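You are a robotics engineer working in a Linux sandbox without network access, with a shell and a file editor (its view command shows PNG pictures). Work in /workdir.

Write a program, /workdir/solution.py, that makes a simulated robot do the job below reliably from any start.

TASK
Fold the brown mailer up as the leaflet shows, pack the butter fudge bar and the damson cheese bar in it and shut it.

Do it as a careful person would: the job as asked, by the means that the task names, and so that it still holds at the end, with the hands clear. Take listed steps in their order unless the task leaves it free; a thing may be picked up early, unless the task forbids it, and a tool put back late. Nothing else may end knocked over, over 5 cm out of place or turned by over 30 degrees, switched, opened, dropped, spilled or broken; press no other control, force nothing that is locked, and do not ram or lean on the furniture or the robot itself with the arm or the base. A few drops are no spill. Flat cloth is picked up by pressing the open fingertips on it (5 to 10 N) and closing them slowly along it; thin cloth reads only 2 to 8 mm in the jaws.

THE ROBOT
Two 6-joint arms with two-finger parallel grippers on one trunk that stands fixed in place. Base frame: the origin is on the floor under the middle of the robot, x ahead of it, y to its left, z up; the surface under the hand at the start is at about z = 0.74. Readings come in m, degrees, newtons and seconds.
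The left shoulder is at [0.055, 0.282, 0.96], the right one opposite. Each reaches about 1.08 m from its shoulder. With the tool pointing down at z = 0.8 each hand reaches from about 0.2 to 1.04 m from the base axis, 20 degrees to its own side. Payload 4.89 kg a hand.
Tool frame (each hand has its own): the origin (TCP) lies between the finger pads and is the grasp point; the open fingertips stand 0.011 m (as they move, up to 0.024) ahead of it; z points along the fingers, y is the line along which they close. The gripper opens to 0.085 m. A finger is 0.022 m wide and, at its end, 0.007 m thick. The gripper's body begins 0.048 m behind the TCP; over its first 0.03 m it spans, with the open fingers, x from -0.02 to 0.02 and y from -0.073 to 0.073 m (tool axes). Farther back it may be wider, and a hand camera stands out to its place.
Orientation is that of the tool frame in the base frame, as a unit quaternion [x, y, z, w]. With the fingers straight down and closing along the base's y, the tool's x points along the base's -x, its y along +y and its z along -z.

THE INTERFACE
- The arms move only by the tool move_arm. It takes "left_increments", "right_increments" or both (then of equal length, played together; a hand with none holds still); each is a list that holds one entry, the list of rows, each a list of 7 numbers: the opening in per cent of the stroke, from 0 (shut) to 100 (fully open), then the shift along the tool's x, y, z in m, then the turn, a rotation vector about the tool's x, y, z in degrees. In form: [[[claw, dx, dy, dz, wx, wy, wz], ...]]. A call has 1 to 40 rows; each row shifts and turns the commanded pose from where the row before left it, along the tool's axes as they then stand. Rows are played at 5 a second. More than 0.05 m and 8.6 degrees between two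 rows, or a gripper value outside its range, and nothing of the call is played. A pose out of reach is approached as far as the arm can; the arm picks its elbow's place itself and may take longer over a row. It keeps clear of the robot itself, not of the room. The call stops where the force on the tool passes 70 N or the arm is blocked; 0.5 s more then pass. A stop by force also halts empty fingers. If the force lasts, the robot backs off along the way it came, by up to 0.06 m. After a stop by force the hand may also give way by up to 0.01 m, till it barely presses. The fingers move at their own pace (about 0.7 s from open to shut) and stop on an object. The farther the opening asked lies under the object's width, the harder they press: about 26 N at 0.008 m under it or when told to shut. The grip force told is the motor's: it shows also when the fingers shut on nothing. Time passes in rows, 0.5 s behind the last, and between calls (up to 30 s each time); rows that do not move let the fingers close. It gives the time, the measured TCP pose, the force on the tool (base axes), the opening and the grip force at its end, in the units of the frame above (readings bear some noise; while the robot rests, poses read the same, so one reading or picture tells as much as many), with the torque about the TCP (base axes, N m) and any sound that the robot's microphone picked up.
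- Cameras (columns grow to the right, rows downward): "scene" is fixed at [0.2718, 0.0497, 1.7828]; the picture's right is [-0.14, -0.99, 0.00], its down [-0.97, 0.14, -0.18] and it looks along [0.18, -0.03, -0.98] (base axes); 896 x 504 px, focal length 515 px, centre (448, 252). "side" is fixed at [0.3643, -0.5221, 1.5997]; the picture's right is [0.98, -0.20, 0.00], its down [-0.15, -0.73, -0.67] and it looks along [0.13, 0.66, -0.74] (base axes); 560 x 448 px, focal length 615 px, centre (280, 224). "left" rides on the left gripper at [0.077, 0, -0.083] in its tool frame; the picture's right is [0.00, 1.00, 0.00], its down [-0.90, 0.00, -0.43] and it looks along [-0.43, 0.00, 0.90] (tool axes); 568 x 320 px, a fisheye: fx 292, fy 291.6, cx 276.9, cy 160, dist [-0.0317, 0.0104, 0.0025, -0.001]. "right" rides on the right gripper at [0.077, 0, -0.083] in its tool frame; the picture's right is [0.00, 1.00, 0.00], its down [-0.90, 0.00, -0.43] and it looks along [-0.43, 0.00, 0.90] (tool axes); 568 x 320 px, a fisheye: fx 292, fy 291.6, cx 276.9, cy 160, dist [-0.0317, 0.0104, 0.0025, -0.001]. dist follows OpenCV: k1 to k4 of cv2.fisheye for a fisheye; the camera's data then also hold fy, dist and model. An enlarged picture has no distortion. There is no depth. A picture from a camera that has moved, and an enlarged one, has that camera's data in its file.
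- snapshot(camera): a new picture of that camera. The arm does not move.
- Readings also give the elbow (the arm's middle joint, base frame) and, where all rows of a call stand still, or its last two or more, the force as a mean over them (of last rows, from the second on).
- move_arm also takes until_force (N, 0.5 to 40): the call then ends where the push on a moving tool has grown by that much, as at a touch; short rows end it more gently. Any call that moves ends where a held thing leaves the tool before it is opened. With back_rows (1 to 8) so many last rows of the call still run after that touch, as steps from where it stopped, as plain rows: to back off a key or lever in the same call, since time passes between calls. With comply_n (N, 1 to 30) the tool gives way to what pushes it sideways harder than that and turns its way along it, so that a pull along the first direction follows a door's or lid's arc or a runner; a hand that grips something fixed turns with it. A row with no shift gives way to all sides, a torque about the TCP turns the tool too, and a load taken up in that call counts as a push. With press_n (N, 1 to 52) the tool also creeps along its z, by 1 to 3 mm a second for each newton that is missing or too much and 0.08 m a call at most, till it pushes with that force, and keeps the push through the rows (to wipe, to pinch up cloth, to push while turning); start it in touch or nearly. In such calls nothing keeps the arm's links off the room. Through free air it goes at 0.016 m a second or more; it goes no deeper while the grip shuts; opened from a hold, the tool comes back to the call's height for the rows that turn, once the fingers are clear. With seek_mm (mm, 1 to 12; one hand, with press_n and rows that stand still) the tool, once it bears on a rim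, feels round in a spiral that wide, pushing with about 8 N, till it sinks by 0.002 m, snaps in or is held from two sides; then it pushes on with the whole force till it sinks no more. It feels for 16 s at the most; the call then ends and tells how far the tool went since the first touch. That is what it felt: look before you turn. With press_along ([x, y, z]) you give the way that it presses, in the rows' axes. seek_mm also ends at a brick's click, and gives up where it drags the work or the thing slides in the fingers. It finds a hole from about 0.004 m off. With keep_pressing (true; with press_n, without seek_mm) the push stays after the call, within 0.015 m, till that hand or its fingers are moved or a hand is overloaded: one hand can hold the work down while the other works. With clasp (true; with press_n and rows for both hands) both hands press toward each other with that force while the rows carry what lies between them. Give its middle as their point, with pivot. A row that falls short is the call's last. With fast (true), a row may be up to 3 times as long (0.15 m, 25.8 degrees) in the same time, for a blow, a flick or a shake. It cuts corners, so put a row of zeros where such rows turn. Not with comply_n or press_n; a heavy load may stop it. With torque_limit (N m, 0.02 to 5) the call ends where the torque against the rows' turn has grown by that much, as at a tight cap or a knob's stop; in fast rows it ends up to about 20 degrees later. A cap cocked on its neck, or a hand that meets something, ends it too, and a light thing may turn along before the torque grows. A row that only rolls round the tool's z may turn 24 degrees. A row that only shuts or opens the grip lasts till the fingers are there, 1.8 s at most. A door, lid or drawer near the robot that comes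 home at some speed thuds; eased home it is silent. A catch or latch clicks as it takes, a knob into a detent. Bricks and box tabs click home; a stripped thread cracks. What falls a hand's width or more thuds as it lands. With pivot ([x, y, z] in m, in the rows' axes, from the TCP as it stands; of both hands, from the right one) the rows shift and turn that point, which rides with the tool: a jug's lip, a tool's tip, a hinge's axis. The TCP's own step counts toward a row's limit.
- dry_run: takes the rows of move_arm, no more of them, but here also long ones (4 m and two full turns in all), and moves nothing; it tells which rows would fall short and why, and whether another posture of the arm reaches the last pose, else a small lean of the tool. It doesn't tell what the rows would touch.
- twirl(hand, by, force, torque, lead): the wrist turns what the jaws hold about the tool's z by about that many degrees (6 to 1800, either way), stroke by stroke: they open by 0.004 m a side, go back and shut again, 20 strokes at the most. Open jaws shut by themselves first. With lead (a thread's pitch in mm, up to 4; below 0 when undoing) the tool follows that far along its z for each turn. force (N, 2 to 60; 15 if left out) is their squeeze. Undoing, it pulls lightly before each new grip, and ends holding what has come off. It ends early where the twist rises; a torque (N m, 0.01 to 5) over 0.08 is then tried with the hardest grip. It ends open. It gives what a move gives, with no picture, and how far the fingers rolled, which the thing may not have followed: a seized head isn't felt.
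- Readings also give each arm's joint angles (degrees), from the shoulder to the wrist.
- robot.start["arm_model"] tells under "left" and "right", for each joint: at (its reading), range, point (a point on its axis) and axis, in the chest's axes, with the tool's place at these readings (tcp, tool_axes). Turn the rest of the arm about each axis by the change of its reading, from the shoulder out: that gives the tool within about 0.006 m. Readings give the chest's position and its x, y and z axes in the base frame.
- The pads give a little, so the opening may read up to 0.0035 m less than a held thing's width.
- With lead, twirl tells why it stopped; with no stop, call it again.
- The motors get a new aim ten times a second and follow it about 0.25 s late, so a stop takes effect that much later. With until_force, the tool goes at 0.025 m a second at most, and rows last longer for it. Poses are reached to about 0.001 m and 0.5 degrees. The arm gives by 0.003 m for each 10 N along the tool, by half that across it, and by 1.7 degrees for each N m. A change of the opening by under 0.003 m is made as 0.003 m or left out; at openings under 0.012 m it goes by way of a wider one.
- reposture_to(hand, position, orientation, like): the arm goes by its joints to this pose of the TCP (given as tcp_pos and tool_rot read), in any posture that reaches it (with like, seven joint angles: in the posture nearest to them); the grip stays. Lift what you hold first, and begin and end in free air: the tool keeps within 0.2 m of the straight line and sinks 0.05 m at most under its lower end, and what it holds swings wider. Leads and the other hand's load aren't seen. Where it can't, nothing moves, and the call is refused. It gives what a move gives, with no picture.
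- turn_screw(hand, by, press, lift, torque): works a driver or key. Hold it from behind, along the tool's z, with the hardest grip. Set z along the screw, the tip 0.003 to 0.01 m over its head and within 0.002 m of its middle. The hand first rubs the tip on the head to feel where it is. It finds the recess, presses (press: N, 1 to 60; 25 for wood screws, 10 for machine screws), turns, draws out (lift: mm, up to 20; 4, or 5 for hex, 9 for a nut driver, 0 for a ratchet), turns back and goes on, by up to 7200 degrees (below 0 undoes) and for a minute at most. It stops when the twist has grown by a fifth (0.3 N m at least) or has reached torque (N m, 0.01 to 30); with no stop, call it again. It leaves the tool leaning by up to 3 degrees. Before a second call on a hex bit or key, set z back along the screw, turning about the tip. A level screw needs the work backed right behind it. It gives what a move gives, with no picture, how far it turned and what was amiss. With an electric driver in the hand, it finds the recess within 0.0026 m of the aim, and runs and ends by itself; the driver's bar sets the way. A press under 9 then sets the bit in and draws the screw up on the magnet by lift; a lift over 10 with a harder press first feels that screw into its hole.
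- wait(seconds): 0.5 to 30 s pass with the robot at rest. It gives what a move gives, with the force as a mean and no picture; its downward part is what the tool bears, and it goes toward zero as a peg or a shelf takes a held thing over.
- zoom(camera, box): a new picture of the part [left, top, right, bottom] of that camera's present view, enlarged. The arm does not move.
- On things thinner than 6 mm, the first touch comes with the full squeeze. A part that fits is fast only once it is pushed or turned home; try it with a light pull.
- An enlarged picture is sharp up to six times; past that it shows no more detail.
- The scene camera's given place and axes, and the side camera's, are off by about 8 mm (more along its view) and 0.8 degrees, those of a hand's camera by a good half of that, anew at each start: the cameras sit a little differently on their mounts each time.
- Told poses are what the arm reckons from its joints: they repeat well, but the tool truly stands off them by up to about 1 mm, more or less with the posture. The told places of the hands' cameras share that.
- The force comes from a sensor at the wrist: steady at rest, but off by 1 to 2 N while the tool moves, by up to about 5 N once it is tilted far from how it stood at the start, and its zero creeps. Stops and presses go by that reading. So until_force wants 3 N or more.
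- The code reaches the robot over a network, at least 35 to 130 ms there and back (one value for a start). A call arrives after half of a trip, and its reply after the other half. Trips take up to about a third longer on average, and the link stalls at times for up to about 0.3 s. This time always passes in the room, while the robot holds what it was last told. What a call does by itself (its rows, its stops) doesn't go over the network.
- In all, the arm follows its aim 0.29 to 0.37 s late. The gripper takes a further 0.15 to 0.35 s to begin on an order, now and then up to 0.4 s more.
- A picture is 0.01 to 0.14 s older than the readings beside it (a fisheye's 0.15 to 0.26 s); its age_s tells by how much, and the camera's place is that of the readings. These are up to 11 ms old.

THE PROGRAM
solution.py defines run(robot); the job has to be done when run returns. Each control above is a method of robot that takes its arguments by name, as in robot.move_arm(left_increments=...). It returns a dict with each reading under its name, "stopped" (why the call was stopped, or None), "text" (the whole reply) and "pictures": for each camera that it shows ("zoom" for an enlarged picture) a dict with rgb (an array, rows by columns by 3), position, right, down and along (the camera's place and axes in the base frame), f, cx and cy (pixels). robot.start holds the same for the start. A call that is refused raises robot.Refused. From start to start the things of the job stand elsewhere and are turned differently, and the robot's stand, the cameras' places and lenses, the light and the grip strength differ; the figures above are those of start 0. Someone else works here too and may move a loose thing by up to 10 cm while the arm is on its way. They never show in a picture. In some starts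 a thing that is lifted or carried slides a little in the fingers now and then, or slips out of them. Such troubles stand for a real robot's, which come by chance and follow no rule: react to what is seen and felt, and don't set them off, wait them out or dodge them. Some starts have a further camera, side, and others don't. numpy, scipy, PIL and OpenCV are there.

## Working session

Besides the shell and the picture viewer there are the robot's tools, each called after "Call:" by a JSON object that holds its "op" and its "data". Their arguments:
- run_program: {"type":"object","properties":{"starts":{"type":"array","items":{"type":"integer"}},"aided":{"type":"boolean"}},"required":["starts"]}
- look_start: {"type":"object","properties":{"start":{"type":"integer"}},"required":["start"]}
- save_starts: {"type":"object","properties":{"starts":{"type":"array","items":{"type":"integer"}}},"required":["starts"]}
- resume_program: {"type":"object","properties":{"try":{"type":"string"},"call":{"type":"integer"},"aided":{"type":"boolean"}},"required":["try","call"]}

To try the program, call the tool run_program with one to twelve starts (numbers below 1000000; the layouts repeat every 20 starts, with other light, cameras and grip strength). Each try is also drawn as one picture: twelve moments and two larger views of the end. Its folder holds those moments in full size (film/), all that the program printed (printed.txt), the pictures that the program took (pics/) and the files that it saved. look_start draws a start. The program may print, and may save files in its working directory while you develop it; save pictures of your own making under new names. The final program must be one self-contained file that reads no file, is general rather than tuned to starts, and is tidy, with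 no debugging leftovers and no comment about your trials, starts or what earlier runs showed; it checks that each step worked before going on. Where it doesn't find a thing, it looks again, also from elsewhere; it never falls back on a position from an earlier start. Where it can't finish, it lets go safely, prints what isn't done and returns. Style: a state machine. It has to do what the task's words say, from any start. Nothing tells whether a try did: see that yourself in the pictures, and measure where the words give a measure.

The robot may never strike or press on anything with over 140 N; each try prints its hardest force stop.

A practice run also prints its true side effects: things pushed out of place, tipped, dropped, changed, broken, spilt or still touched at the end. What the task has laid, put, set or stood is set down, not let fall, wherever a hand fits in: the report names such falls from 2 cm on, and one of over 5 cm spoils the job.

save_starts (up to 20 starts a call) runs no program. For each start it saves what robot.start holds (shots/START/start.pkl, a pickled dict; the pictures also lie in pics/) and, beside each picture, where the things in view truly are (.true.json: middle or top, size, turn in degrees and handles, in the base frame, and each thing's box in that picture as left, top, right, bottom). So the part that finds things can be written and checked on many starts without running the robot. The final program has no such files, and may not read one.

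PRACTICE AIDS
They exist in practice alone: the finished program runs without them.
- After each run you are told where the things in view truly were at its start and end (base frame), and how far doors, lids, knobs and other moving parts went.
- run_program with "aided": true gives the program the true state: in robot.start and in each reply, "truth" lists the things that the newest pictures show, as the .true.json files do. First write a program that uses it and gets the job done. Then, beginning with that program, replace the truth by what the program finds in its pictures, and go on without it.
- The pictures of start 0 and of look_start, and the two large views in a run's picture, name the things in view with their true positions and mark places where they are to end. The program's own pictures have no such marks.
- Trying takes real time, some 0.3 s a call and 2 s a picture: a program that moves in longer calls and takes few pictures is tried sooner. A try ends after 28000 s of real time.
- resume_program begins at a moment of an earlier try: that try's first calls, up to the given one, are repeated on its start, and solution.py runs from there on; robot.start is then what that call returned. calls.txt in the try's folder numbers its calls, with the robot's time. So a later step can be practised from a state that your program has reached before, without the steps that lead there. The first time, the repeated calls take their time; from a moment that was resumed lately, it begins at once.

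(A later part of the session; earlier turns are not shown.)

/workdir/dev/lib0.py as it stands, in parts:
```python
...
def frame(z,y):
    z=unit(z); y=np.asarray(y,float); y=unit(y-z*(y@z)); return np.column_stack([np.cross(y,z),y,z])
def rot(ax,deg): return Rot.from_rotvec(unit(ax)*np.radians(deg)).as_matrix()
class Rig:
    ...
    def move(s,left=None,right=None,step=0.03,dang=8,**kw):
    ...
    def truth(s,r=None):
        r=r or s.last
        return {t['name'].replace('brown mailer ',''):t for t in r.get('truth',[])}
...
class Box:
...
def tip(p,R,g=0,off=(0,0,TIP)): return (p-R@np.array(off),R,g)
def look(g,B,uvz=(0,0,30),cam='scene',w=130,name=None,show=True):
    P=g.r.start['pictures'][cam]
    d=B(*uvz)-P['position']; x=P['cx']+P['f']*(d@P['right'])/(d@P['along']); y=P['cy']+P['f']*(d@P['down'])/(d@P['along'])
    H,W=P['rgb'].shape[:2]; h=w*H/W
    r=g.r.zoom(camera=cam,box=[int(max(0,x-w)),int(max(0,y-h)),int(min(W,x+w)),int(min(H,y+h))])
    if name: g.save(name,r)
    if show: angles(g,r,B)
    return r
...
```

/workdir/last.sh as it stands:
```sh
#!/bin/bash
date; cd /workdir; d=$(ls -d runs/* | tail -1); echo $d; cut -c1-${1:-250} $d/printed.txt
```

```bash
cd /workdir/dev; cat > t3.py <<'E'
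def run(robot):
    g=Rig(robot)
    B=g.B=Box([0.488,0.071],-86.3)
    D=frame(-Z,-B.U)
    RH=rot(B.U,-25)@D
    O=(0,0,0.011)
    g.move(right=[tip(B(-10,12,80),RH,100,O)],left=[tip(B(-30,-150,80),D)])
    g.move(right=[tip(B(-10,12,15),RH,100,O)],left=[tip(B(-30,-145,10),D)])
    g.move(right=[tip(B(-10,12,0),RH,100,O)],until_force=5,step=0.002)
    g.move(right=[(g.p['right']-Z*0.013,RH,100)])
    look(g,B,(0,-90,20))
    hv=-58
    def at(th,pre=0.8):
        t=np.radians(th); r=67-pre
        return tip(B(-30,hv-r*np.cos(t)-1.5*np.sin(t)-11,1.5+r*np.sin(t)-1.5*np.cos(t)),D)
    def fc(th):
        t=np.radians(th)
        if th<=90: s=67*np.cos(t)+1.5*np.sin(t); z=max(5,67*np.sin(t)-20)
        else: s=47*np.cos(t)+1.5*np.sin(t); z=1.5+47*np.sin(t)-1.5*np.cos(t)
        return tip(B(-30,hv-s-11,z),D)
    def mom():
        th=np.radians(g.truth()['front wall']['now']); F=-B.M.T@g.last['left_contact_force']
        print(f'      th {np.degrees(th):.1f} radial {F[1]*np.cos(th)-F[2]*np.sin(th):.1f} tang {F[1]*np.sin(th)+F[2]*np.cos(th):.1f}')
    pre=6
    g.move(left=[at(0,-4)]*2)
    g.move(left=[at(0,0),at(0,pre/2),at(0,pre),at(0,pre),at(0,pre)]); mom()
    a=0
    for b in (5,10,15,20,30,45,60):
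        g.move(left=[at(t,pre) for t in np.linspace(a,b,4)[1:]]+[at(b,pre)]*2); mom(); a=b
        if g.truth()['front wall']['now']<b/3: return
    g.move(left=[at(60,-10),at(60,-30),at(30,-30)])
    g.move(left=[at(0,-30),at(3,-30)])
    for top in (90,120,135):
        g.move(left=[fc(t) for t in range(20,top+1,8)]+[fc(top)]*3); mom()
        g.move(left=[fc(t) for t in range(top,19,-12)])
    g.last=robot.wait(seconds=10); look(g,B,(0,-90,20),cam='side')
E
cat lib0.py t3.py > ../solution.py
```

```text
(no output)
```

Call:
{"op": "run_program", "data": {"starts": [3], "aided": true}}

```text
start 3: the program ran to its end; ended at 56 s after 24 calls; force stops 0; side effects: sweet box is still touched; picture: runs/009_start3/film.png
truly, at the start (base frame, m): brown mailer middle [0.488, 0.071, 0.741], turned -86.0 degrees; butter fudge bar middle [0.469, 0.395, 0.75], turned 154.0 degrees; brown mailer inside top [0.492, 0.071, 0.743], turned -86.0 degrees; damson cheese bar middle [0.508, -0.238, 0.75], turned 163.0 degrees; brown mailer right wall top middle [0.498, -0.093, 0.741], turned to 0.0 degrees (shut 90.0, open 0.0); brown mailer right back ear middle [0.586, -0.04, 0.741], turned to 0.0 degrees (shut 90.0, open 0.0); brown mailer left lid wing middle [0.665, 0.189, 0.741], turned to 0.0 degrees (shut 90.0, open 0.0); brown mailer right outer wall middle [0.495, -0.056, 0.741], turned to -0.0 degrees (shut 90.0, open 0.0); brown mailer right inner wall middle [0.5, -0.129, 0.741], turned to 0.0 degrees (shut 90.0, open 0.0); brown mailer left back ear middle [0.571, 0.192, 0.741], turned to 0.0 degrees (shut 90.0, open 0.0); brown mailer left inner wall middle [0.475, 0.271, 0.741], turned to 0.0 degrees (shut 90.0, open 0.0); brown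 mailer left wall top middle [0.477, 0.234, 0.741], turned to 0.0 degrees (shut 90.0, open 0.0); brown mailer right lid wing middle [0.678, -0.025, 0.741], turned to 0.0 degrees (shut 90.0, open 0.0); brown mailer left outer wall middle [0.48, 0.198, 0.741], turned to -0.0 degrees (shut 90.0, open 0.0); brown mailer right front ear middle [0.404, -0.051, 0.741], turned to -0.0 degrees (shut 90.0, open 0.0); brown mailer back wall middle [0.58, 0.077, 0.741], turned to -0.0 degrees (shut 90.0, open 0.0)
truly, at the end (base frame, m): brown mailer middle [0.491, 0.071, 0.741], turned -87.0 degrees; butter fudge bar middle [0.469, 0.395, 0.75], turned 154.0 degrees; brown mailer inside top [0.495, 0.072, 0.743], turned -87.0 degrees; damson cheese bar middle [0.508, -0.238, 0.75], turned 163.0 degrees; brown mailer front wall middle [0.419, 0.067, 0.772], turned to 66.3 degrees (shut 90.0, open 0.0); brown mailer back wall middle [0.583, 0.077, 0.741], turned to 0.0 degrees (shut 90.0, open 0.0); brown mailer left front ear middle [0.413, 0.184, 0.771], turned to 0.0 degrees (shut 90.0, open 0.0); brown mailer left outer wall middle [0.484, 0.198, 0.742], turned to 0.0 degrees (shut 90.0, open 0.0); brown mailer left back ear middle [0.576, 0.193, 0.742], turned to 0.0 degrees (shut 90.0, open 0.0); brown mailer right outer wall middle [0.498, -0.055, 0.742], turned to 0.0 degrees (shut 90.0, open 0.0); brown mailer right back ear middle [0.588, -0.04, 0.742], turned to 0.0 degrees (shut 90.0, open 0.0); brown mailer left wall top middle [0.482, 0.235, 0.742], turned to -0.0 degrees (shut 90.0, open 0.0); brown mailer right front ear middle [0.426, -0.049, 0.771], turned to 0.0 degrees (shut 90.0, open 0.0); brown mailer lid middle [0.674, 0.082, 0.741], turned to -0.0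 degrees (shut 90.0, open 0.0); brown mailer right wall top middle [0.5, -0.092, 0.742], turned to 0.0 degrees (shut 90.0, open 0.0); brown mailer left inner wall middle [0.48, 0.271, 0.742], turned to -0.0 degrees (shut 90.0, open 0.0)
truly, parts that move: brown mailer right wall top turns from 90 (shut) to 0 (open) degrees: 0 at the start, 0 to 0 on the way, 0 at the end; brown mailer right back ear turns from 90 (shut) to 0 (open) degrees: 0 at the start, 0 to 0 on the way, 0 at the end; brown mailer left lid wing turns from 90 (shut) to 0 (open) degrees: 0 at the start, 0 to 0 on the way, 0 at the end; brown mailer right outer wall turns from 90 (shut) to 0 (open) degrees: -0 at the start, -0 to -0 on the way, 0 at the end; brown mailer right inner wall turns from 90 (shut) to 0 (open) degrees: 0 at the start, 0 to 0 on the way, 0 at the end; brown mailer left back ear turns from 90 (shut) to 0 (open) degrees: 0 at the start, 0 to 0 on the way, 0 at the end; brown mailer left inner wall turns from 90 (shut) to 0 (open) degrees: 0 at the start, 0 to 0 on the way, -0 at the end; brown mailer left wall top turns from 90 (shut) to 0 (open) degrees: 0 at the start, 0 to 0 on the way, -0 at the end
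) 0.2d F(0.3 0.3 0.3) o85    @0,0,1 y-86 t0
[2] 5s l tip(-29.7 -145.2 10.2) e(0.3 -0.2 0.2) 0.2d F(0.0 0.2 -0.2) o0    @0,0,1 y-86 t0
[2] 5s r tip(-9.9 6.7 3.3) e(0.0 -0.1 -0.5) 0.2d F(0.6 0.5 0.5) o85    @0,0,1 y-86 t0
[3] 7s r tip(-9.9 6.7 -4.3) e(0.0 0.0 0.0) 0.0d F(0.3 0.6 2.1) o85 stopped in row 7 (right hand): touch; the    @0,0,1 y-86 t0
[4] 8s r tip(-10.2 6.6 -5.1) e(-0.3 -0.2 12.2) 0.2d F(5.3 -8.8 33.0) o86    @0,0,1 y-86 t0
     @0,0,1 y-86 t0
[5] 9s l tip(-29.5 -140.7 0.6) e(0.5 -0.7 0.6) 0.2d F(-0.1 0.2 0.0) o0    @0,0,1 y-86 t0
[6] 11s l tip(-30.4 -134.1 0.9) e(-0.4 -3.8 0.9) 0.7d F(-1.1 -12.5 2.1) o0    @0,2,1 y-87 t0
      th -0.0 radial 12.5 tang -2.1
[7] 13s l tip(-30.6 -133.9 5.3) e(-0.6 -3.7 -0.0) 0.7d F(-0.5 -10.7 -1.1) o0   FW4 @0,3,1 y-87 t0
      th 3.7 radial 10.6 tang 1.8
[8] 14s l tip(-30.6 -133.3 10.6) e(-0.5 -3.7 -0.0) 0.7d F(-0.3 -8.8 -0.8) o0   FW8 @0,3,1 y-87 t0
      th 8.3 radial 8.6 tang 2.1
[9] 16s l tip(-30.5 -132.3 15.3) e(-0.5 -3.7 -0.5) 0.7d F(-0.3 -9.5 -1.0) o0   FW13 @0,3,1 y-87 t0
      th 12.7 radial 9.0 tang 3.1
[10] 18s l tip(-30.8 -131.1 20.4) e(-0.8 -4.0 -0.6) 0.7d F(-0.6 -10.0 -1.2) o0   FW17 @0,3,1 y-87 t0
      th 17.0 radial 9.2 tang 4.1
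[11] 20s l tip(-30.5 -126.8 31.4) e(-0.5 -4.0 0.7) 0.6d F(-1.5 -9.9 0.8) o0   FW27 @0,3,1 y-87 t0
      th 27.0 radial 9.2 tang 3.8
[12] 21s l tip(-30.4 -117.4 45.5) e(-0.3 -4.0 1.9) 0.6d F(-3.0 -10.7 4.5) o0   FW42 @0,3,1 y-87 t0
      th 41.5 radial 11.0 tang 3.7
[13] 23s l tip(-30.2 -104.6 56.7) e(-0.2 -3.7 3.1) 0.4d F(-2.5 -9.0 8.1) o0   FW57 @0,3,1 y-87 t0
      th 56.6 radial 11.7 tang 3.0
[14] 25s l tip(-29.3 -154.4 49.4) e(0.7 -0.7 0.7) 0.3d F(0.2 0.8 0.4) o0   FW25 @0,3,1 y-87 t0
[15] 26s l tip(-29.8 -166.8 5.5) e(0.2 -0.9 0.4) 0.3d F(0.0 0.3 0.2) o0   FW25 @0,3,1 y-87 t0
[16] 29s l tip(-29.5 -72.7 48.6) e(0.4 -2.2 1.6) 0.3d F(0.4 -2.7 0.8) o0   FW86 @0,3,1 y-87 t0
      th 86.5 radial 1.0 tang 2.7
[17] 31s l tip(-29.4 -129.0 15.0) e(0.5 -1.2 1.5) 0.3d F(0.0 0.1 0.2) o0   FW43 @0,3,1 y-87 t0
[18] 35s l tip(-29.3 -48.3 45.1) e(0.6 -1.5 2.1) 0.4d F(0.7 -3.3 3.1) o0   FW115 @0,3,1 y-87 t0
      th 114.9 radial 1.4 tang 4.3
[19] 38s l tip(-30.0 -131.9 8.2) e(-0.1 -1.1 0.9) 0.3d F(0.4 0.7 0.8) o0   FW59 @0,3,1 y-87 t0
[20] 42s l tip(-28.5 -38.8 44.0) e(1.3 -2.9 8.2) 2.4d F(-0.4 -12.5 18.5) o0   FW125 @0,3,1 y-87 t0
      th 125.1 radial 7.9 tang 20.9
[21] 45s l tip(-28.9 -130.5 11.7) e(1.0 -1.1 1.3) 0.2d F(-0.1 0.8 0.8) o0   FW66 @0,3,1 y-87 t0
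    FW66 @0,3,1 y-87 t0
```

```bash
cd /workdir
for gl in egl osmesa; do MUJOCO_GL=$gl timeout 30 python3 -c "
import mujoco
m=mujoco.MjModel.from_xml_string('<mujoco><worldbody><light pos=\"0 0 1\"/><geom size=\".1\"/></worldbody></mujoco>');d=mujoco.MjData(m);mujoco.mj_forward(m,d)
r=mujoco.Renderer(m,100,100);r.update_scene(d);print('$gl',r.render().max())" 2>&1 | tail -1; done; which gcc g++ cc; python3 -c "import numba" 2>&1 | tail -1
```

```text
AttributeError: 'NoneType' object has no attribute 'eglQueryString'
AttributeError: 'NoneType' object has no attribute 'glGetError'
ModuleNotFoundError: No module named 'numba'which: no gcc in (/usr/local/sbin:/usr/local/bin:/usr/sbin:/usr/bin:/sbin:/bin)
which: no g++ in (/usr/local/sbin:/usr/local/bin:/usr/sbin:/usr/bin:/sbin:/bin)
which: no cc in (/usr/local/sbin:/usr/local/bin:/usr/sbin:/usr/bin:/sbin:/bin)
```

```bash
cd /workdir/dev; cat > sim.py <<'E'
"""My own rough replica of the cell, built from measurements; for planning only."""
import mujoco, numpy as np, cv2, pickle
from scipy.spatial.transform import Rotation as Rot
from scipy.spatial import ConvexHull
def mir(p): return [(-x,y) for x,y in p]
EAR=[(90.5,124.5),(120,122.5),(145,109),(145,66),(141.5,62.5),(90.5,62.5)]
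WING=[(82.5,129.5),(91,131),(101,135),(112,142.5),(122,152),(131,163.5),(140,178),(140,215),(82.5,235)]
TUCK=[(77.7,240.8),(77.7,280),(76,289),(71,296),(64,301),(55,303)]
rect=lambda a,b,c,d:[(a,c),(b,c),(b,d),(a,d)]
# name, parent, pivot, axis, outline, crease length
PAN=[('base',None,(0,0),None,rect(-93,93,-59,59),0),
 ('front wall','base',(0,-59),(-1,0,0),rect(-90.5,90.5,-126,-59),180),
 ('back wall','base',(0,59),(1,0,0),rect(-90.5,90.5,59,126.2),180),
 ('lid','back wall',(0,126.2),(1,0,0),rect(-82.7,82.7,126.2,241.5),165),
 ('tuck flap','lid',(0,240.8),(1,0,0),TUCK+mir(TUCK)[::-1],155)]
for n,s in(('right',1),('left',-1)):
    f=lambda p,t=1:[(s*x,t*y) for x,y in p]
    PAN+=[(n+' front ear','front wall',(s*90,0),(0,-s,0),f(EAR,-1),62),(n+' back ear','back wall',(s*90,0),(0,-s,0),f(EAR),62),
      (n+' lid wing','lid',(s*82,0),(0,-s,0),f(WING),106),
      (n+' outer wall','base',(s*93.2,0),(0,-s,0),f(rect(93.2,160.3,-60.5,60.5)),118),
      (n+' wall top',n+' outer wall',(s*160.3,0),(0,-s,0),f(rect(160.3,167.1,-56.5,56.5)),113),
      (n+' inner wall',n+' wall top',(s*167.1,0),(0,-s,0),f([(167.1,-56.5),(232,-53.5),(232,53.5),(167.1,56.5)]),113)]
AM=pickle.load(open('/workdir/shots/0/start.pkl','rb'))['arm_model']
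class Arm:
    def __init__(s,h):
        m=AM[h]; k=[0,1,3,4,5,6]
        s.at=np.radians(np.array(m['at'])[k]); s.rng=np.radians(np.array(m['range'])[k]); s.pt=np.array(m['point'])[k]+[0,0,.96]; s.ax=np.array(m['axis'])[k]
        s.tcp=np.array(m['tcp'])+[0,0,.96]; s.R0=Rot.from_matrix(np.array(m['tool_axes']).T).as_matrix(); s.q=s.at.copy()
    def fk(s,q):
        R=np.eye(3);t=np.zeros(3);P=[];A=[]
        for p,a,d in zip(s.pt,s.ax,q-s.at):
            P.append(R@p+t);A.append(R@a); r=cv2.Rodrigues(a/np.linalg.norm(a)*d)[0]; t=R@(p-r@p)+t; R=R@r
        return R@s.tcp+t,R@s.R0,np.array(P),np.array(A)
    def ik(s,p,R,it=8):
        for _ in range(it):
            c,C,P,A=s.fk(s.q); e=np.r_[p-c,cv2.Rodrigues(R@C.T)[0].ravel()*.3]
            if np.abs(e).max()<1e-4: break
            J=np.vstack([np.cross(A,c-P).T,A.T*.3]); s.q=s.q+np.clip(np.linalg.solve(J.T@J+1e-5*np.eye(6),J.T@e),-.3,.3)
    def caps(s):
        c,C,P,A=s.fk(s.q); z=C[:,2]; w=c-z*.242; a=(P[4]-P[3])/np.linalg.norm(P[4]-P[3]); b=(w-P[4])/np.linalg.norm(w-P[4])
        el=P[2]+(P[1]-P[0])*.95
        return [(P[0]-[0,0,.1],P[0],.065),(P[0],P[1],.062),(P[1],el,.056),(el,P[2],.06),(P[2],P[3],.042),(P[3]-a*.015,P[4],.042),(P[4]-b*.02,w,.042),(w-z*.02,c-z*.14,.041)]
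def segd(a,b,c,d):
    t=np.linspace(0,1,12)[:,None]; p=a+(b-a)*t; u=np.clip((p-c)@(d-c)/((d-c)@(d-c)),0,1)[:,None]
    return np.linalg.norm(p-(c+(d-c)*u),axis=1).min()
def link(o):
    ca=(37-(85.2-o)/2)/57.5; a=np.arccos(ca); q=a-np.radians(49.9)
    pin=np.array([13.2+57.5*ca,-77.5+57.2*np.sin(a)])
    return pin,pin+[18,-6.5],np.array([30.6+31.5*np.cos(q)+4.1*np.sin(q)+2,-83.5+31.5*np.sin(q)-4.1*np.cos(q)-2])
class Refused(Exception): pass
class Sim:
    Refused=Refused
    def __init__(s,c=(.5,0),yaw=-90,mu=.8,mut=.4,muc=.4,stiff=1.,setf=.6,bars=((.5,.36,0),(.5,-.36,0)),leaf=.40):
        s.stiff=stiff;s.setf=setf; s.cache={}
        V=lambda *a:' '.join(f'{x/1000:.5f}' for x in a)
        meshes='';P={p[0]:p for p in PAN}
        def body(n):
            nonlocal meshes
            _,par,pv,ax,ol,L=P[n]; k=n.replace(' ','_')
            meshes+=f'<mesh name="{k}" vertex="{" ".join(V(x,y,z) for x,y in ol for z in(-1.5,1.5))}"/>'
            g=f'<geom name="{k}" type="mesh" mesh="{k}" density="150" friction="{muc}" rgba=".8 .6 .35 1" contype="1" conaffinity="7"/>'
            kids=''.join(body(p[0]) for p in PAN if p[1]==n)
            if par is None: return f'<body name="{k}" pos="{c[0]} {c[1]} .7415" euler="0 0 {yaw}"><joint type="free" name="base" armature="0.00002"/>{g}{kids}</body>'
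            hi=100 if 'top' in n or 'inner' in n else 178
            return f'<body name="{k}"><joint name="{k}" pos="{V(*pv,0)}" axis="{ax[0]} {ax[1]} 0" range="-90 {hi}" armature="0.0001" damping="0.003"/>{g}{kids}</body>'
        box=body('base'); hands='';eq='';act=''
        for h,bit,y in(('left',2,.4),('right',4,-.4)):
            G=f'contype="{bit}" conaffinity="{7-bit}" priority="1" friction="{mu}" mass="0.05"'; D=G+' rgba=".3 .3 .3 1"'
            f=''
            for sg,n in((1,'a'),(-1,'b')):
                f+=f'<body name="{h}{n}" gravcomp="1"><joint name="{h}{n}y" type="slide" axis="0 {sg} 0" damping="60" armature="1"/><joint name="{h}{n}z" type="slide" axis="0 0 1" damping="200" armature="1"/><geom name="{h}_pad{n}" type="box" pos="{V(0,sg*3.3,-18.6)}" size="{V(11,3.3,18.6)}" {G} rgba=".7 .7 .7 1"/><geom name="{h}_back{n}" type="box" pos="{V(0,sg*9.7,-25)}" size="{V(7.5,3.3,19)}" {D}/></body>'
                for k,sz in(('l',(19,6,24)),('m',(14,6,12)),('f',(12,6,15)),('c',(12,6,31)),('d',(6,8,18))): f+=f'<geom name="{h}_{k}{n}" type="box" size="{V(*sz)}" pos="0.001 0.001 -0.1" euler="1 1 1" {D}/>'
                act+=f'<position joint="{h}{n}y" kp="20000" forcerange="-24 24"/><position joint="{h}{n}z" kp="50000"/>'
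            eq+=f'<joint joint1="{h}ay" joint2="{h}by"/>'
            hands+=f'''<body name="{h}" pos=".5 {y} 1" quat="0 0 1 0" gravcomp="1"><joint name="{h}" type="free"/><inertial pos="0 0 0" mass="3" diaginertia=".02 .02 .02"/>{f}
             <geom name="{h}_palm" type="mesh" mesh="palm" {D}/><geom name="{h}_cyl" type="cylinder" pos="{V(0,0,-190)}" size="{V(39,87)}" {D}/>
             <geom name="{h}_cam" type="box" pos="{V(82,0,-101)}" euler="0 -25 0" size="{V(13,14,13)}" {D}/><geom name="{h}_stalk" type="capsule" fromto="{V(38,0,-123,72,0,-108)}" size=".006" {D}/>
             <geom name="{h}_box" type="box" pos="{V(-43,0,-104)}" size="{V(14,15,19)}" {D}/></body>'''
        meshes+='<mesh name="palm" vertex="'+' '.join(V(x,sg*y,z) for x in(-14,14) for sg in(1,-1) for y,z in((20,-51),(43,-80),(43,-103)))+'"/>'
        bx=''.join(f'<body name="bar{i}" pos="{b[0]} {b[1]} .7501" euler="0 0 {b[2]}"><freejoint/><geom name="bar{i}" type="box" size="{V(*sz)}" mass=".1" friction=".5" rgba="{col} 1" contype="1" conaffinity="7"/></body>' for i,(b,sz,col) in enumerate(zip(bars,((50,24,10),(42.5,23,10)),('1 .8 .2','.4 .1 .3'))))
        xml=f'''<mujoco><option timestep="0.002" integrator="implicitfast" cone="elliptic" impratio="10"><flag midphase="disable" multiccd="enable"/></option>
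        <default><geom solref="0.005 1" solimp="0.98 0.995 0.001"/><joint solimplimit="0.98 0.995 0.001" solreflimit="0.005 1"/><equality solimp="0.98 0.995 0.001" solref="0.005 1"/></default><asset>{meshes}</asset><worldbody>
        <geom name="table" type="plane" pos="0 0 .74" size="1 1 1" friction="{mut}" contype="1" conaffinity="7"/>
        <geom name="leaflet" type="box" pos="{c[0]+leaf+.0965} 0 .873" euler="0 36 0" size=".002 .21 .164" rgba="1 1 1 1" contype="1" conaffinity="6"/>
        {box}{hands}{bx}</worldbody><equality>{eq}</equality><actuator>{act}</actuator></mujoco>'''
        s.m=m=mujoco.MjModel.from_xml_string(xml); s.d=d=mujoco.MjData(m)
        m.geom_sameframe[:]=0
        s.H=('left','right'); s.arm={h:Arm(h) for h in s.H}
        s.hj=[m.joint(p[0].replace(' ','_')) for p in PAN[1:]]; s.qa=np.array([j.qposadr[0] for j in s.hj]); s.ji=np.array([j.id for j in s.hj]); s.L=np.array([p[5] for p in PAN[1:]])/180; s.names=[p[0] for p in PAN[1:]]
        s.peak=np.full(len(s.qa),15.); s.lock={}
        s.cmd={};s.aim={};s.g={h:100. for h in s.H};s.o={h:85.2 for h in s.H};s.F={h:np.zeros(3) for h in s.H}; s.lo={h:-1 for h in s.H}
        for h in s.H:
            a=m.joint(h).dofadr[0]; m.dof_damping[a:a+3]=120; m.dof_damping[a+3:a+6]=1.5
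            for n in'ab': d.joint(h+n+'y').qpos=.0426; d.joint(h+n+'z').qpos=.0106
        s.ids={h:(m.body(h).id,m.joint(h).dofadr[0],m.joint(h+'ay').qposadr[0]) for h in s.H}
        mujoco.mj_forward(m,d)
        for h in s.H: s.cmd[h]=s.pose(h); s.aim[h]=s.pose(h); s.arm[h].ik(*s.cmd[h],it=30)
        s.hits={}; s.frames=[]; s.rec=False; s.run(.2); s.start=s.reply()
    def pose(s,h): b=s.d.body(h); return b.xpos.copy(),b.xmat.reshape(3,3).copy()
    def run(s,T,tg=None):
        m,d=s.m,s.d; n=max(1,round(T/.01)); s0=dict(s.cmd)
        if tg: w={h:cv2.Rodrigues(s0[h][1].T@tg[h][1])[0] for h in tg}
        for i in range(n):
            for k,h in enumerate(s.H):
                if tg and h in tg: f=(i+1)/n; s.cmd[h]=(s0[h][0]+(tg[h][0]-s0[h][0])*f,s0[h][1]@cv2.Rodrigues(w[h]*f)[0])
                (p,R),(q,Q)=s.aim[h],s.cmd[h]; p=p+(q-p)*.08; R=R@cv2.Rodrigues(cv2.Rodrigues(R.T@Q)[0]*.08)[0]; s.aim[h]=(p,R)
                b,da,qa=s.ids[h]; f=2500*(p-d.xpos[b]); d.xfrc_applied[b,:3]=f; d.xfrc_applied[b,3:]=34*cv2.Rodrigues(R@d.xmat[b].reshape(3,3).T)[0].ravel()
                s.F[h]=-f+120*d.qvel[da:da+3]
                s.o[h]+=np.clip((s.g[h]*.852 if s.g[h]>0 else -1)-s.o[h],-1.2,1.2); o=d.qpos[qa]*2000
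                if s.g[h]==0 and o<0.2: s.o[h]=0
                if abs(o-s.lo[h])>.2:
                    s.lo[h]=o; pin,p2,el=link(o); s.__dict__[h+'tz']=(pin[1]+44)/1000; pv=np.array([13.2,-77.5])
                    for sg,nn in((1,'a'),(-1,'b')):
                        for kk,A,Bb in(('l',pv,pv+(pin-pv)*.63),('m',pv+(pin-pv)*.66,pin+(pin-pv)*.05),('f',pin,p2),('c',p2,el),('d',np.array([30.6,-83.5]),el)):
                            g=m.geom(f'{h}_{kk}{nn}'); c=(A+Bb)/2000; g.pos=[0,sg*c[0],c[1]]; a=-np.arctan2(sg*(Bb-A)[0],(Bb-A)[1]); g.quat=[np.cos(a/2),np.sin(a/2),0,0]
                d.ctrl[4*k:4*k+4]=[s.o[h]/2000,s.__dict__[h+'tz']]*2
            th=np.degrees(d.qpos[s.qa]); s.peak=np.maximum(s.peak,th); rest=s.setf*(s.peak-15); k=s.stiff*s.L*(.2+.07*np.exp(-(s.peak-15)/30))/np.radians(s.peak-rest)
            for sd in('left','right'):
                j=[s.names.index(f'{sd} {x}') for x in('outer wall','wall top','inner wall')]
                if th[j].sum()>267 and th[j[0]]>85: s.lock[sd]=j
            for j in s.lock.values(): rest[j]=90;k[j]=3
            m.qpos_spring[s.qa]=np.radians(rest); m.jnt_stiffness[s.ji]=k
            mujoco.mj_step(m,d,5)
        f=np.zeros(6)
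        for i in range(d.ncon):
            c=d.contact[i]; a,b=sorted(m.geom(x).name for x in c.geom)
            hand=lambda x:x.split('_')[0] in s.H and x.count('_')==1
            if hand(a) or hand(b):
                mujoco.mj_contactForce(m,d,i,f); key=a+'|'+b
                if f[0]>.05: s.hits[key]=max(s.hits.get(key,0),f[0])
        for h in s.H:
            A=s.arm[h]; A.ik(*s.pose(h)); over=np.maximum(A.rng[:,0]-A.q,A.q-A.rng[:,1])
            if over.max()>-.05: s.hits[f'!limit {h} j{over.argmax()}']=np.degrees(A.q[over.argmax()])
            if abs(np.sin(A.q[4]))<.25: s.hits[f'!singular {h}']=np.degrees(A.q[4])
        cl,cr=s.arm['left'].caps(),s.arm['right'].caps()
        gap=min(segd(a,b,c,e)-r-q for a,b,r in cl[4:] for c,e,q in cr[4:])
        if gap<.03: s.hits['!arms']=min(s.hits.get('!arms',99),gap*1000)
        if np.linalg.norm(s.pose('left')[0]-s.pose('right')[0])<.3:
            gl=[[i for i in range(m.ngeom) if m.geom(i).name.startswith(h+'_') and m.geom(i).name.count('_')==1] for h in s.H] if not hasattr(s,'gl') else s.gl; s.gl=gl
            gap=min(mujoco.mj_geomDistance(m,d,a,b,.03,None) for a in gl[0] for b in gl[1])
            if gap<.015: s.hits['!hands']=min(s.hits.get('!hands',99),gap*1000)
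        low=min(min(a[2],b[2])-r for a,b,r in cl[4:]+cr[4:])
        if low<.77: s.hits['!low']=low
        if s.rec: s.frames.append(s.state())
    def state(s): return (s.d.time,s.d.geom_xpos.copy(),s.d.geom_xmat.copy(),s.arm['left'].caps()+s.arm['right'].caps())
    def move_arm(s,left_increments=None,right_increments=None,until_force=None):
        rows={h:r[0] for h,r in(('left',left_increments),('right',right_increments)) if r}; stop=None; F0=dict(s.F)
        n=len(next(iter(rows.values()))); assert 1<=n<=40
        for i in range(n):
            tg={}
            for h,r in rows.items():
                r=np.array(r[i]); assert np.linalg.norm(r[1:4])<=.05 and np.linalg.norm(r[4:])<=8.6 and 0<=r[0]<=100,r
                p,R=s.cmd[h]; tg[h]=(p+R@r[1:4],R@Rot.from_rotvec(np.radians(r[4:])).as_matrix()); s.g[h]=r[0]
            if until_force:
                s0=dict(s.cmd); k=max(4,int(max(np.linalg.norm(tg[h][0]-s0[h][0]) for h in tg)/.00125))
                for j in range(k):
                    s.run(.05,{h:(s0[h][0]+(tg[h][0]-s0[h][0])*(j+1)/k,s0[h][1]@cv2.Rodrigues(cv2.Rodrigues(s0[h][1].T@tg[h][1])[0]*(j+1)/k)[0]) for h in tg})
                    if any(np.linalg.norm(s.F[h]-F0[h])>until_force for h in tg): stop='touch'; break
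            else: s.run(.2,tg)
            if max(np.linalg.norm(s.F[h]) for h in s.H)>70: stop='force'
            if stop:
                for h in tg: s.cmd[h]=s.pose(h)
                break
        s.run(.3);s.run(.3); return s.reply(stop)
    def wait(s,seconds): s.run(seconds); return s.reply()
    def reply(s,stop=None):
        r={'stopped':stop,'time':s.d.time,'pictures':{},'text':'','hits':s.hits}; s.hits={}
        for h in s.H:
            p,R=s.pose(h); r.update({h+'_tcp_pos':p,h+'_tool_rot':Rot.from_matrix(R).as_quat(),h+'_contact_force':s.F[h],h+'_opening':s.d.qpos[s.ids[h][2]]*2,h+'_joint angles':np.insert(np.degrees(s.arm[h].q),2,0)})
        T=[]
        for n,b in(('brown mailer','base'),('butter fudge bar','bar0'),('damson cheese bar','bar1')):
            p,R=s.pose(b); T.append({'name':n,'centre':p,'yaw':np.degrees(np.arctan2(R[1,0],R[0,0])),'tilt':round(np.degrees(np.arccos(min(1,R[2,2]))))})
        T+=[{'name':'brown mailer '+n,'now':np.degrees(s.d.qpos[a])} for n,a in zip(s.names,s.qa)]; r['truth']=T
        return r
    # ---- drawing
    def hull(s,key,pts):
        if key not in s.cache: h=ConvexHull(pts()); s.cache[key]=(h.points,h.simplices,h.equations[:,:3])
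        return s.cache[key]
    def draw(s,st=None,az=200,el=25,at=(.5,0,.82),span=.5,W=480,Hh=360,label=''):
        t,X,M,caps=st or s.state(); m=s.m; a,e=np.radians([az,el]); f=-np.array([np.cos(a)*np.cos(e),np.sin(a)*np.cos(e),np.sin(e)]); r=np.cross(f,[0,0,1]); r/=np.linalg.norm(r); dn=np.cross(f,r); C=np.array([r,dn,f]); k=W/span
        img=np.full((Hh,W,3),(130,170,130),np.uint8); zb=np.full((Hh,W),9.,np.float32); idb=np.zeros((Hh,W),np.int32); items=[]
        circ=np.array([(np.cos(x),np.sin(x)) for x in np.arange(12)*np.pi/6])
        for i in range(m.ngeom):
            ty=m.geom_type[i]; z=m.geom_size[i]
            if ty==0: continue
            def pts():
                if ty==6: return np.array([(x,y,w) for x in(-1,1) for y in(-1,1) for w in(-1,1)])*z
                if ty==7: j=m.geom_dataid[i]; return m.mesh_vert[m.mesh_vertadr[j]:m.mesh_vertadr[j]+m.mesh_vertnum[j]]
                return np.array([(x*z[0],y*z[0],w*z[1]) for x,y in circ for w in(-1,1)])
            P,S,N=s.hull(i,pts); R=M[i].reshape(3,3); items.append((P@R.T+X[i],S,N@R.T,m.geom_rgba[i,2::-1]))
        sph=np.array([(x*c,y*c,w) for x,y in circ[::2] for c,w in((1,0),(.6,.8),(.6,-.8))])
        for p,q,rr in caps:
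            h=ConvexHull(np.vstack([p+sph*rr,q+sph*rr])); items.append((h.points,h.simplices,h.equations[:,:3],np.array([.9,.75,.6])))
        for n,(P,S,N,col) in enumerate(items):
            Q=(P-at)@C.T; Q[:,:2]=Q[:,:2]*k+[W/2,Hh/2]
            for tri,nr in zip(S,N@C.T):
                if nr[2]>-.01: continue
                T=Q[tri]; x0,y0=np.maximum(T[:,:2].min(0).astype(int),0); x1,y1=np.minimum(T[:,:2].max(0).astype(int)+2,[W,Hh])
                if x1<=x0 or y1<=y0: continue
                mk=np.zeros((y1-y0,x1-x0),np.uint8); cv2.fillConvexPoly(mk,((T[:,:2]-[x0,y0])*16).astype(np.int32),1,shift=4)
                zz=T[0,2]-((np.arange(x0,x1)-T[0,0])[None]*nr[0]+(np.arange(y0,y1)-T[0,1])[:,None]*nr[1])/nr[2]/k; zz=np.clip(zz,T[:,2].min(),T[:,2].max())
                w=(mk>0)&(zz<zb[y0:y1,x0:x1]); zb[y0:y1,x0:x1][w]=zz[w]; idb[y0:y1,x0:x1][w]=n+1; img[y0:y1,x0:x1][w]=np.clip(col*255*(.55+.6*abs(nr@[.35,.5,.79])),0,255)
        ed=np.zeros((Hh,W),bool); ed[1:]|=idb[1:]!=idb[:-1]; ed[:,1:]|=idb[:,1:]!=idb[:,:-1]; img[ed]=img[ed]//2
        cv2.putText(img,f'{t:.1f}s {label}',(4,16),0,.5,(0,0,0),1); return img
    def film(s,name,t0,t1,n=8,views=((200,25),),cols=4,**kw):
        ts=np.array([f[0] for f in s.frames]); ims=[s.draw(s.frames[np.abs(ts-t).argmin()],az,el,**kw) for az,el in views for t in (np.linspace(t0,t1,n) if np.isscalar(t0) else t0)]
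        while len(ims)%cols: ims.append(ims[0]*0)
        cv2.imwrite(name,np.vstack([np.hstack(ims[i:i+cols]) for i in range(0,len(ims),cols)]))
E
cat > /tmp/try1.py <<'E'
import sys,time; sys.path.insert(0,'/workdir/dev')
from sim import *
S=Sim((0.488,0.071),-86.3); S.rec=True
src=open('/workdir/dev/lib0.py').read()+open('/workdir/dev/t3.py').read()+'\ndef look(*a,**k): pass\n'
ns={}; exec(src,ns); t=time.time(); ns['run'](S); print(time.time()-t,S.d.time)
S.film('/workdir/pics/f.png',8,44,8,at=(.45,.07,.85),span=.6,views=((130,20),))
E
python3 /tmp/try1.py 2>&1 | tail -22
```

```text
[9] 16s l tip(-30.2 -133.6 15.5) e(-0.2 -5.1 -0.3) 0.5d F(-0.4 -12.7 -0.8) o0   FW13 @-0,2,1 y-86 t0
      th 12.5 radial 12.2 tang 3.5
[10] 17s l tip(-30.2 -132.0 20.8) e(-0.1 -5.0 -0.2) 0.5d F(-0.4 -12.5 -0.4) o0   FW17 @-0,2,1 y-87 t0
      th 16.7 radial 11.8 tang 4.0
[11] 19s l tip(-30.1 -127.6 31.5) e(-0.1 -4.8 0.8) 0.4d F(-0.3 -12.1 1.9) o0   FW26 @-0,2,1 y-87 t0
      th 26.0 radial 11.7 tang 3.6
[12] 20s l tip(-30.1 -117.8 45.7) e(-0.1 -4.5 2.1) 0.4d F(-0.3 -11.2 5.2) o0   FW40 @-0,2,1 y-87 t0
      th 40.3 radial 11.9 tang 3.2
[13] 22s l tip(-30.0 -100.8 53.6) e(0.0 -0.0 -0.0) 0.0d F(0.0 0.0 -0.0) o0   FW23 @-0,2,1 y-87 t0
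      th 23.4 radial -0.0 tang -0.0
[14] 23s l tip(-30.0 -153.7 48.8) e(-0.0 0.1 0.1) 0.0d F(-0.0 -0.0 -0.0) o0   FW23 @-0,2,1 y-87 t0
[15] 25s l tip(-30.0 -165.9 5.1) e(-0.0 0.0 0.0) 0.0d F(0.0 -0.0 -0.0) o0   FW23 @-0,2,1 y-87 t0
[16] 28s l tip(-30.0 -75.1 47.6) e(0.0 -5.2 0.6) 1.5d F(0.0 -13.1 1.4) o-0   FW84 @-0,2,1 y-87 t0
      th 84.2 radial 2.7 tang 12.9
[17] 30s l tip(-30.0 -127.7 13.6) e(0.0 0.0 0.1) 0.0d F(0.0 -0.0 -0.0) o0   FW41 @-0,2,1 y-87 t0
[18] 33s l tip(-30.2 -56.9 46.8) e(-0.3 -11.9 3.8) 4.4d F(-0.7 -29.7 9.5) o0   FW101 @-0,5,1 y-87 t0
      th 101.2 radial 3.5 tang 31.0
[19] 36s l tip(-30.0 -130.8 7.3) e(0.0 0.0 0.1) 0.0d F(-0.0 -0.0 -0.0) o0   FW51 @-0,5,1 y-87 t0
[20] 40s l tip(-30.0 -48.7 45.4) e(-0.2 -14.6 9.5) 6.7d F(-0.5 -36.5 23.7) o0   FW110 @-0,6,1 y-87 t0
      th 109.7 radial 10.0 tang 42.3
[21] 43s l tip(-30.0 -129.3 10.5) e(-0.0 0.0 0.1) 0.0d F(-0.0 -0.0 -0.0) o0   FW56 @-0,6,1 y-87 t0
7.333105087280273 52.60000000001832
```

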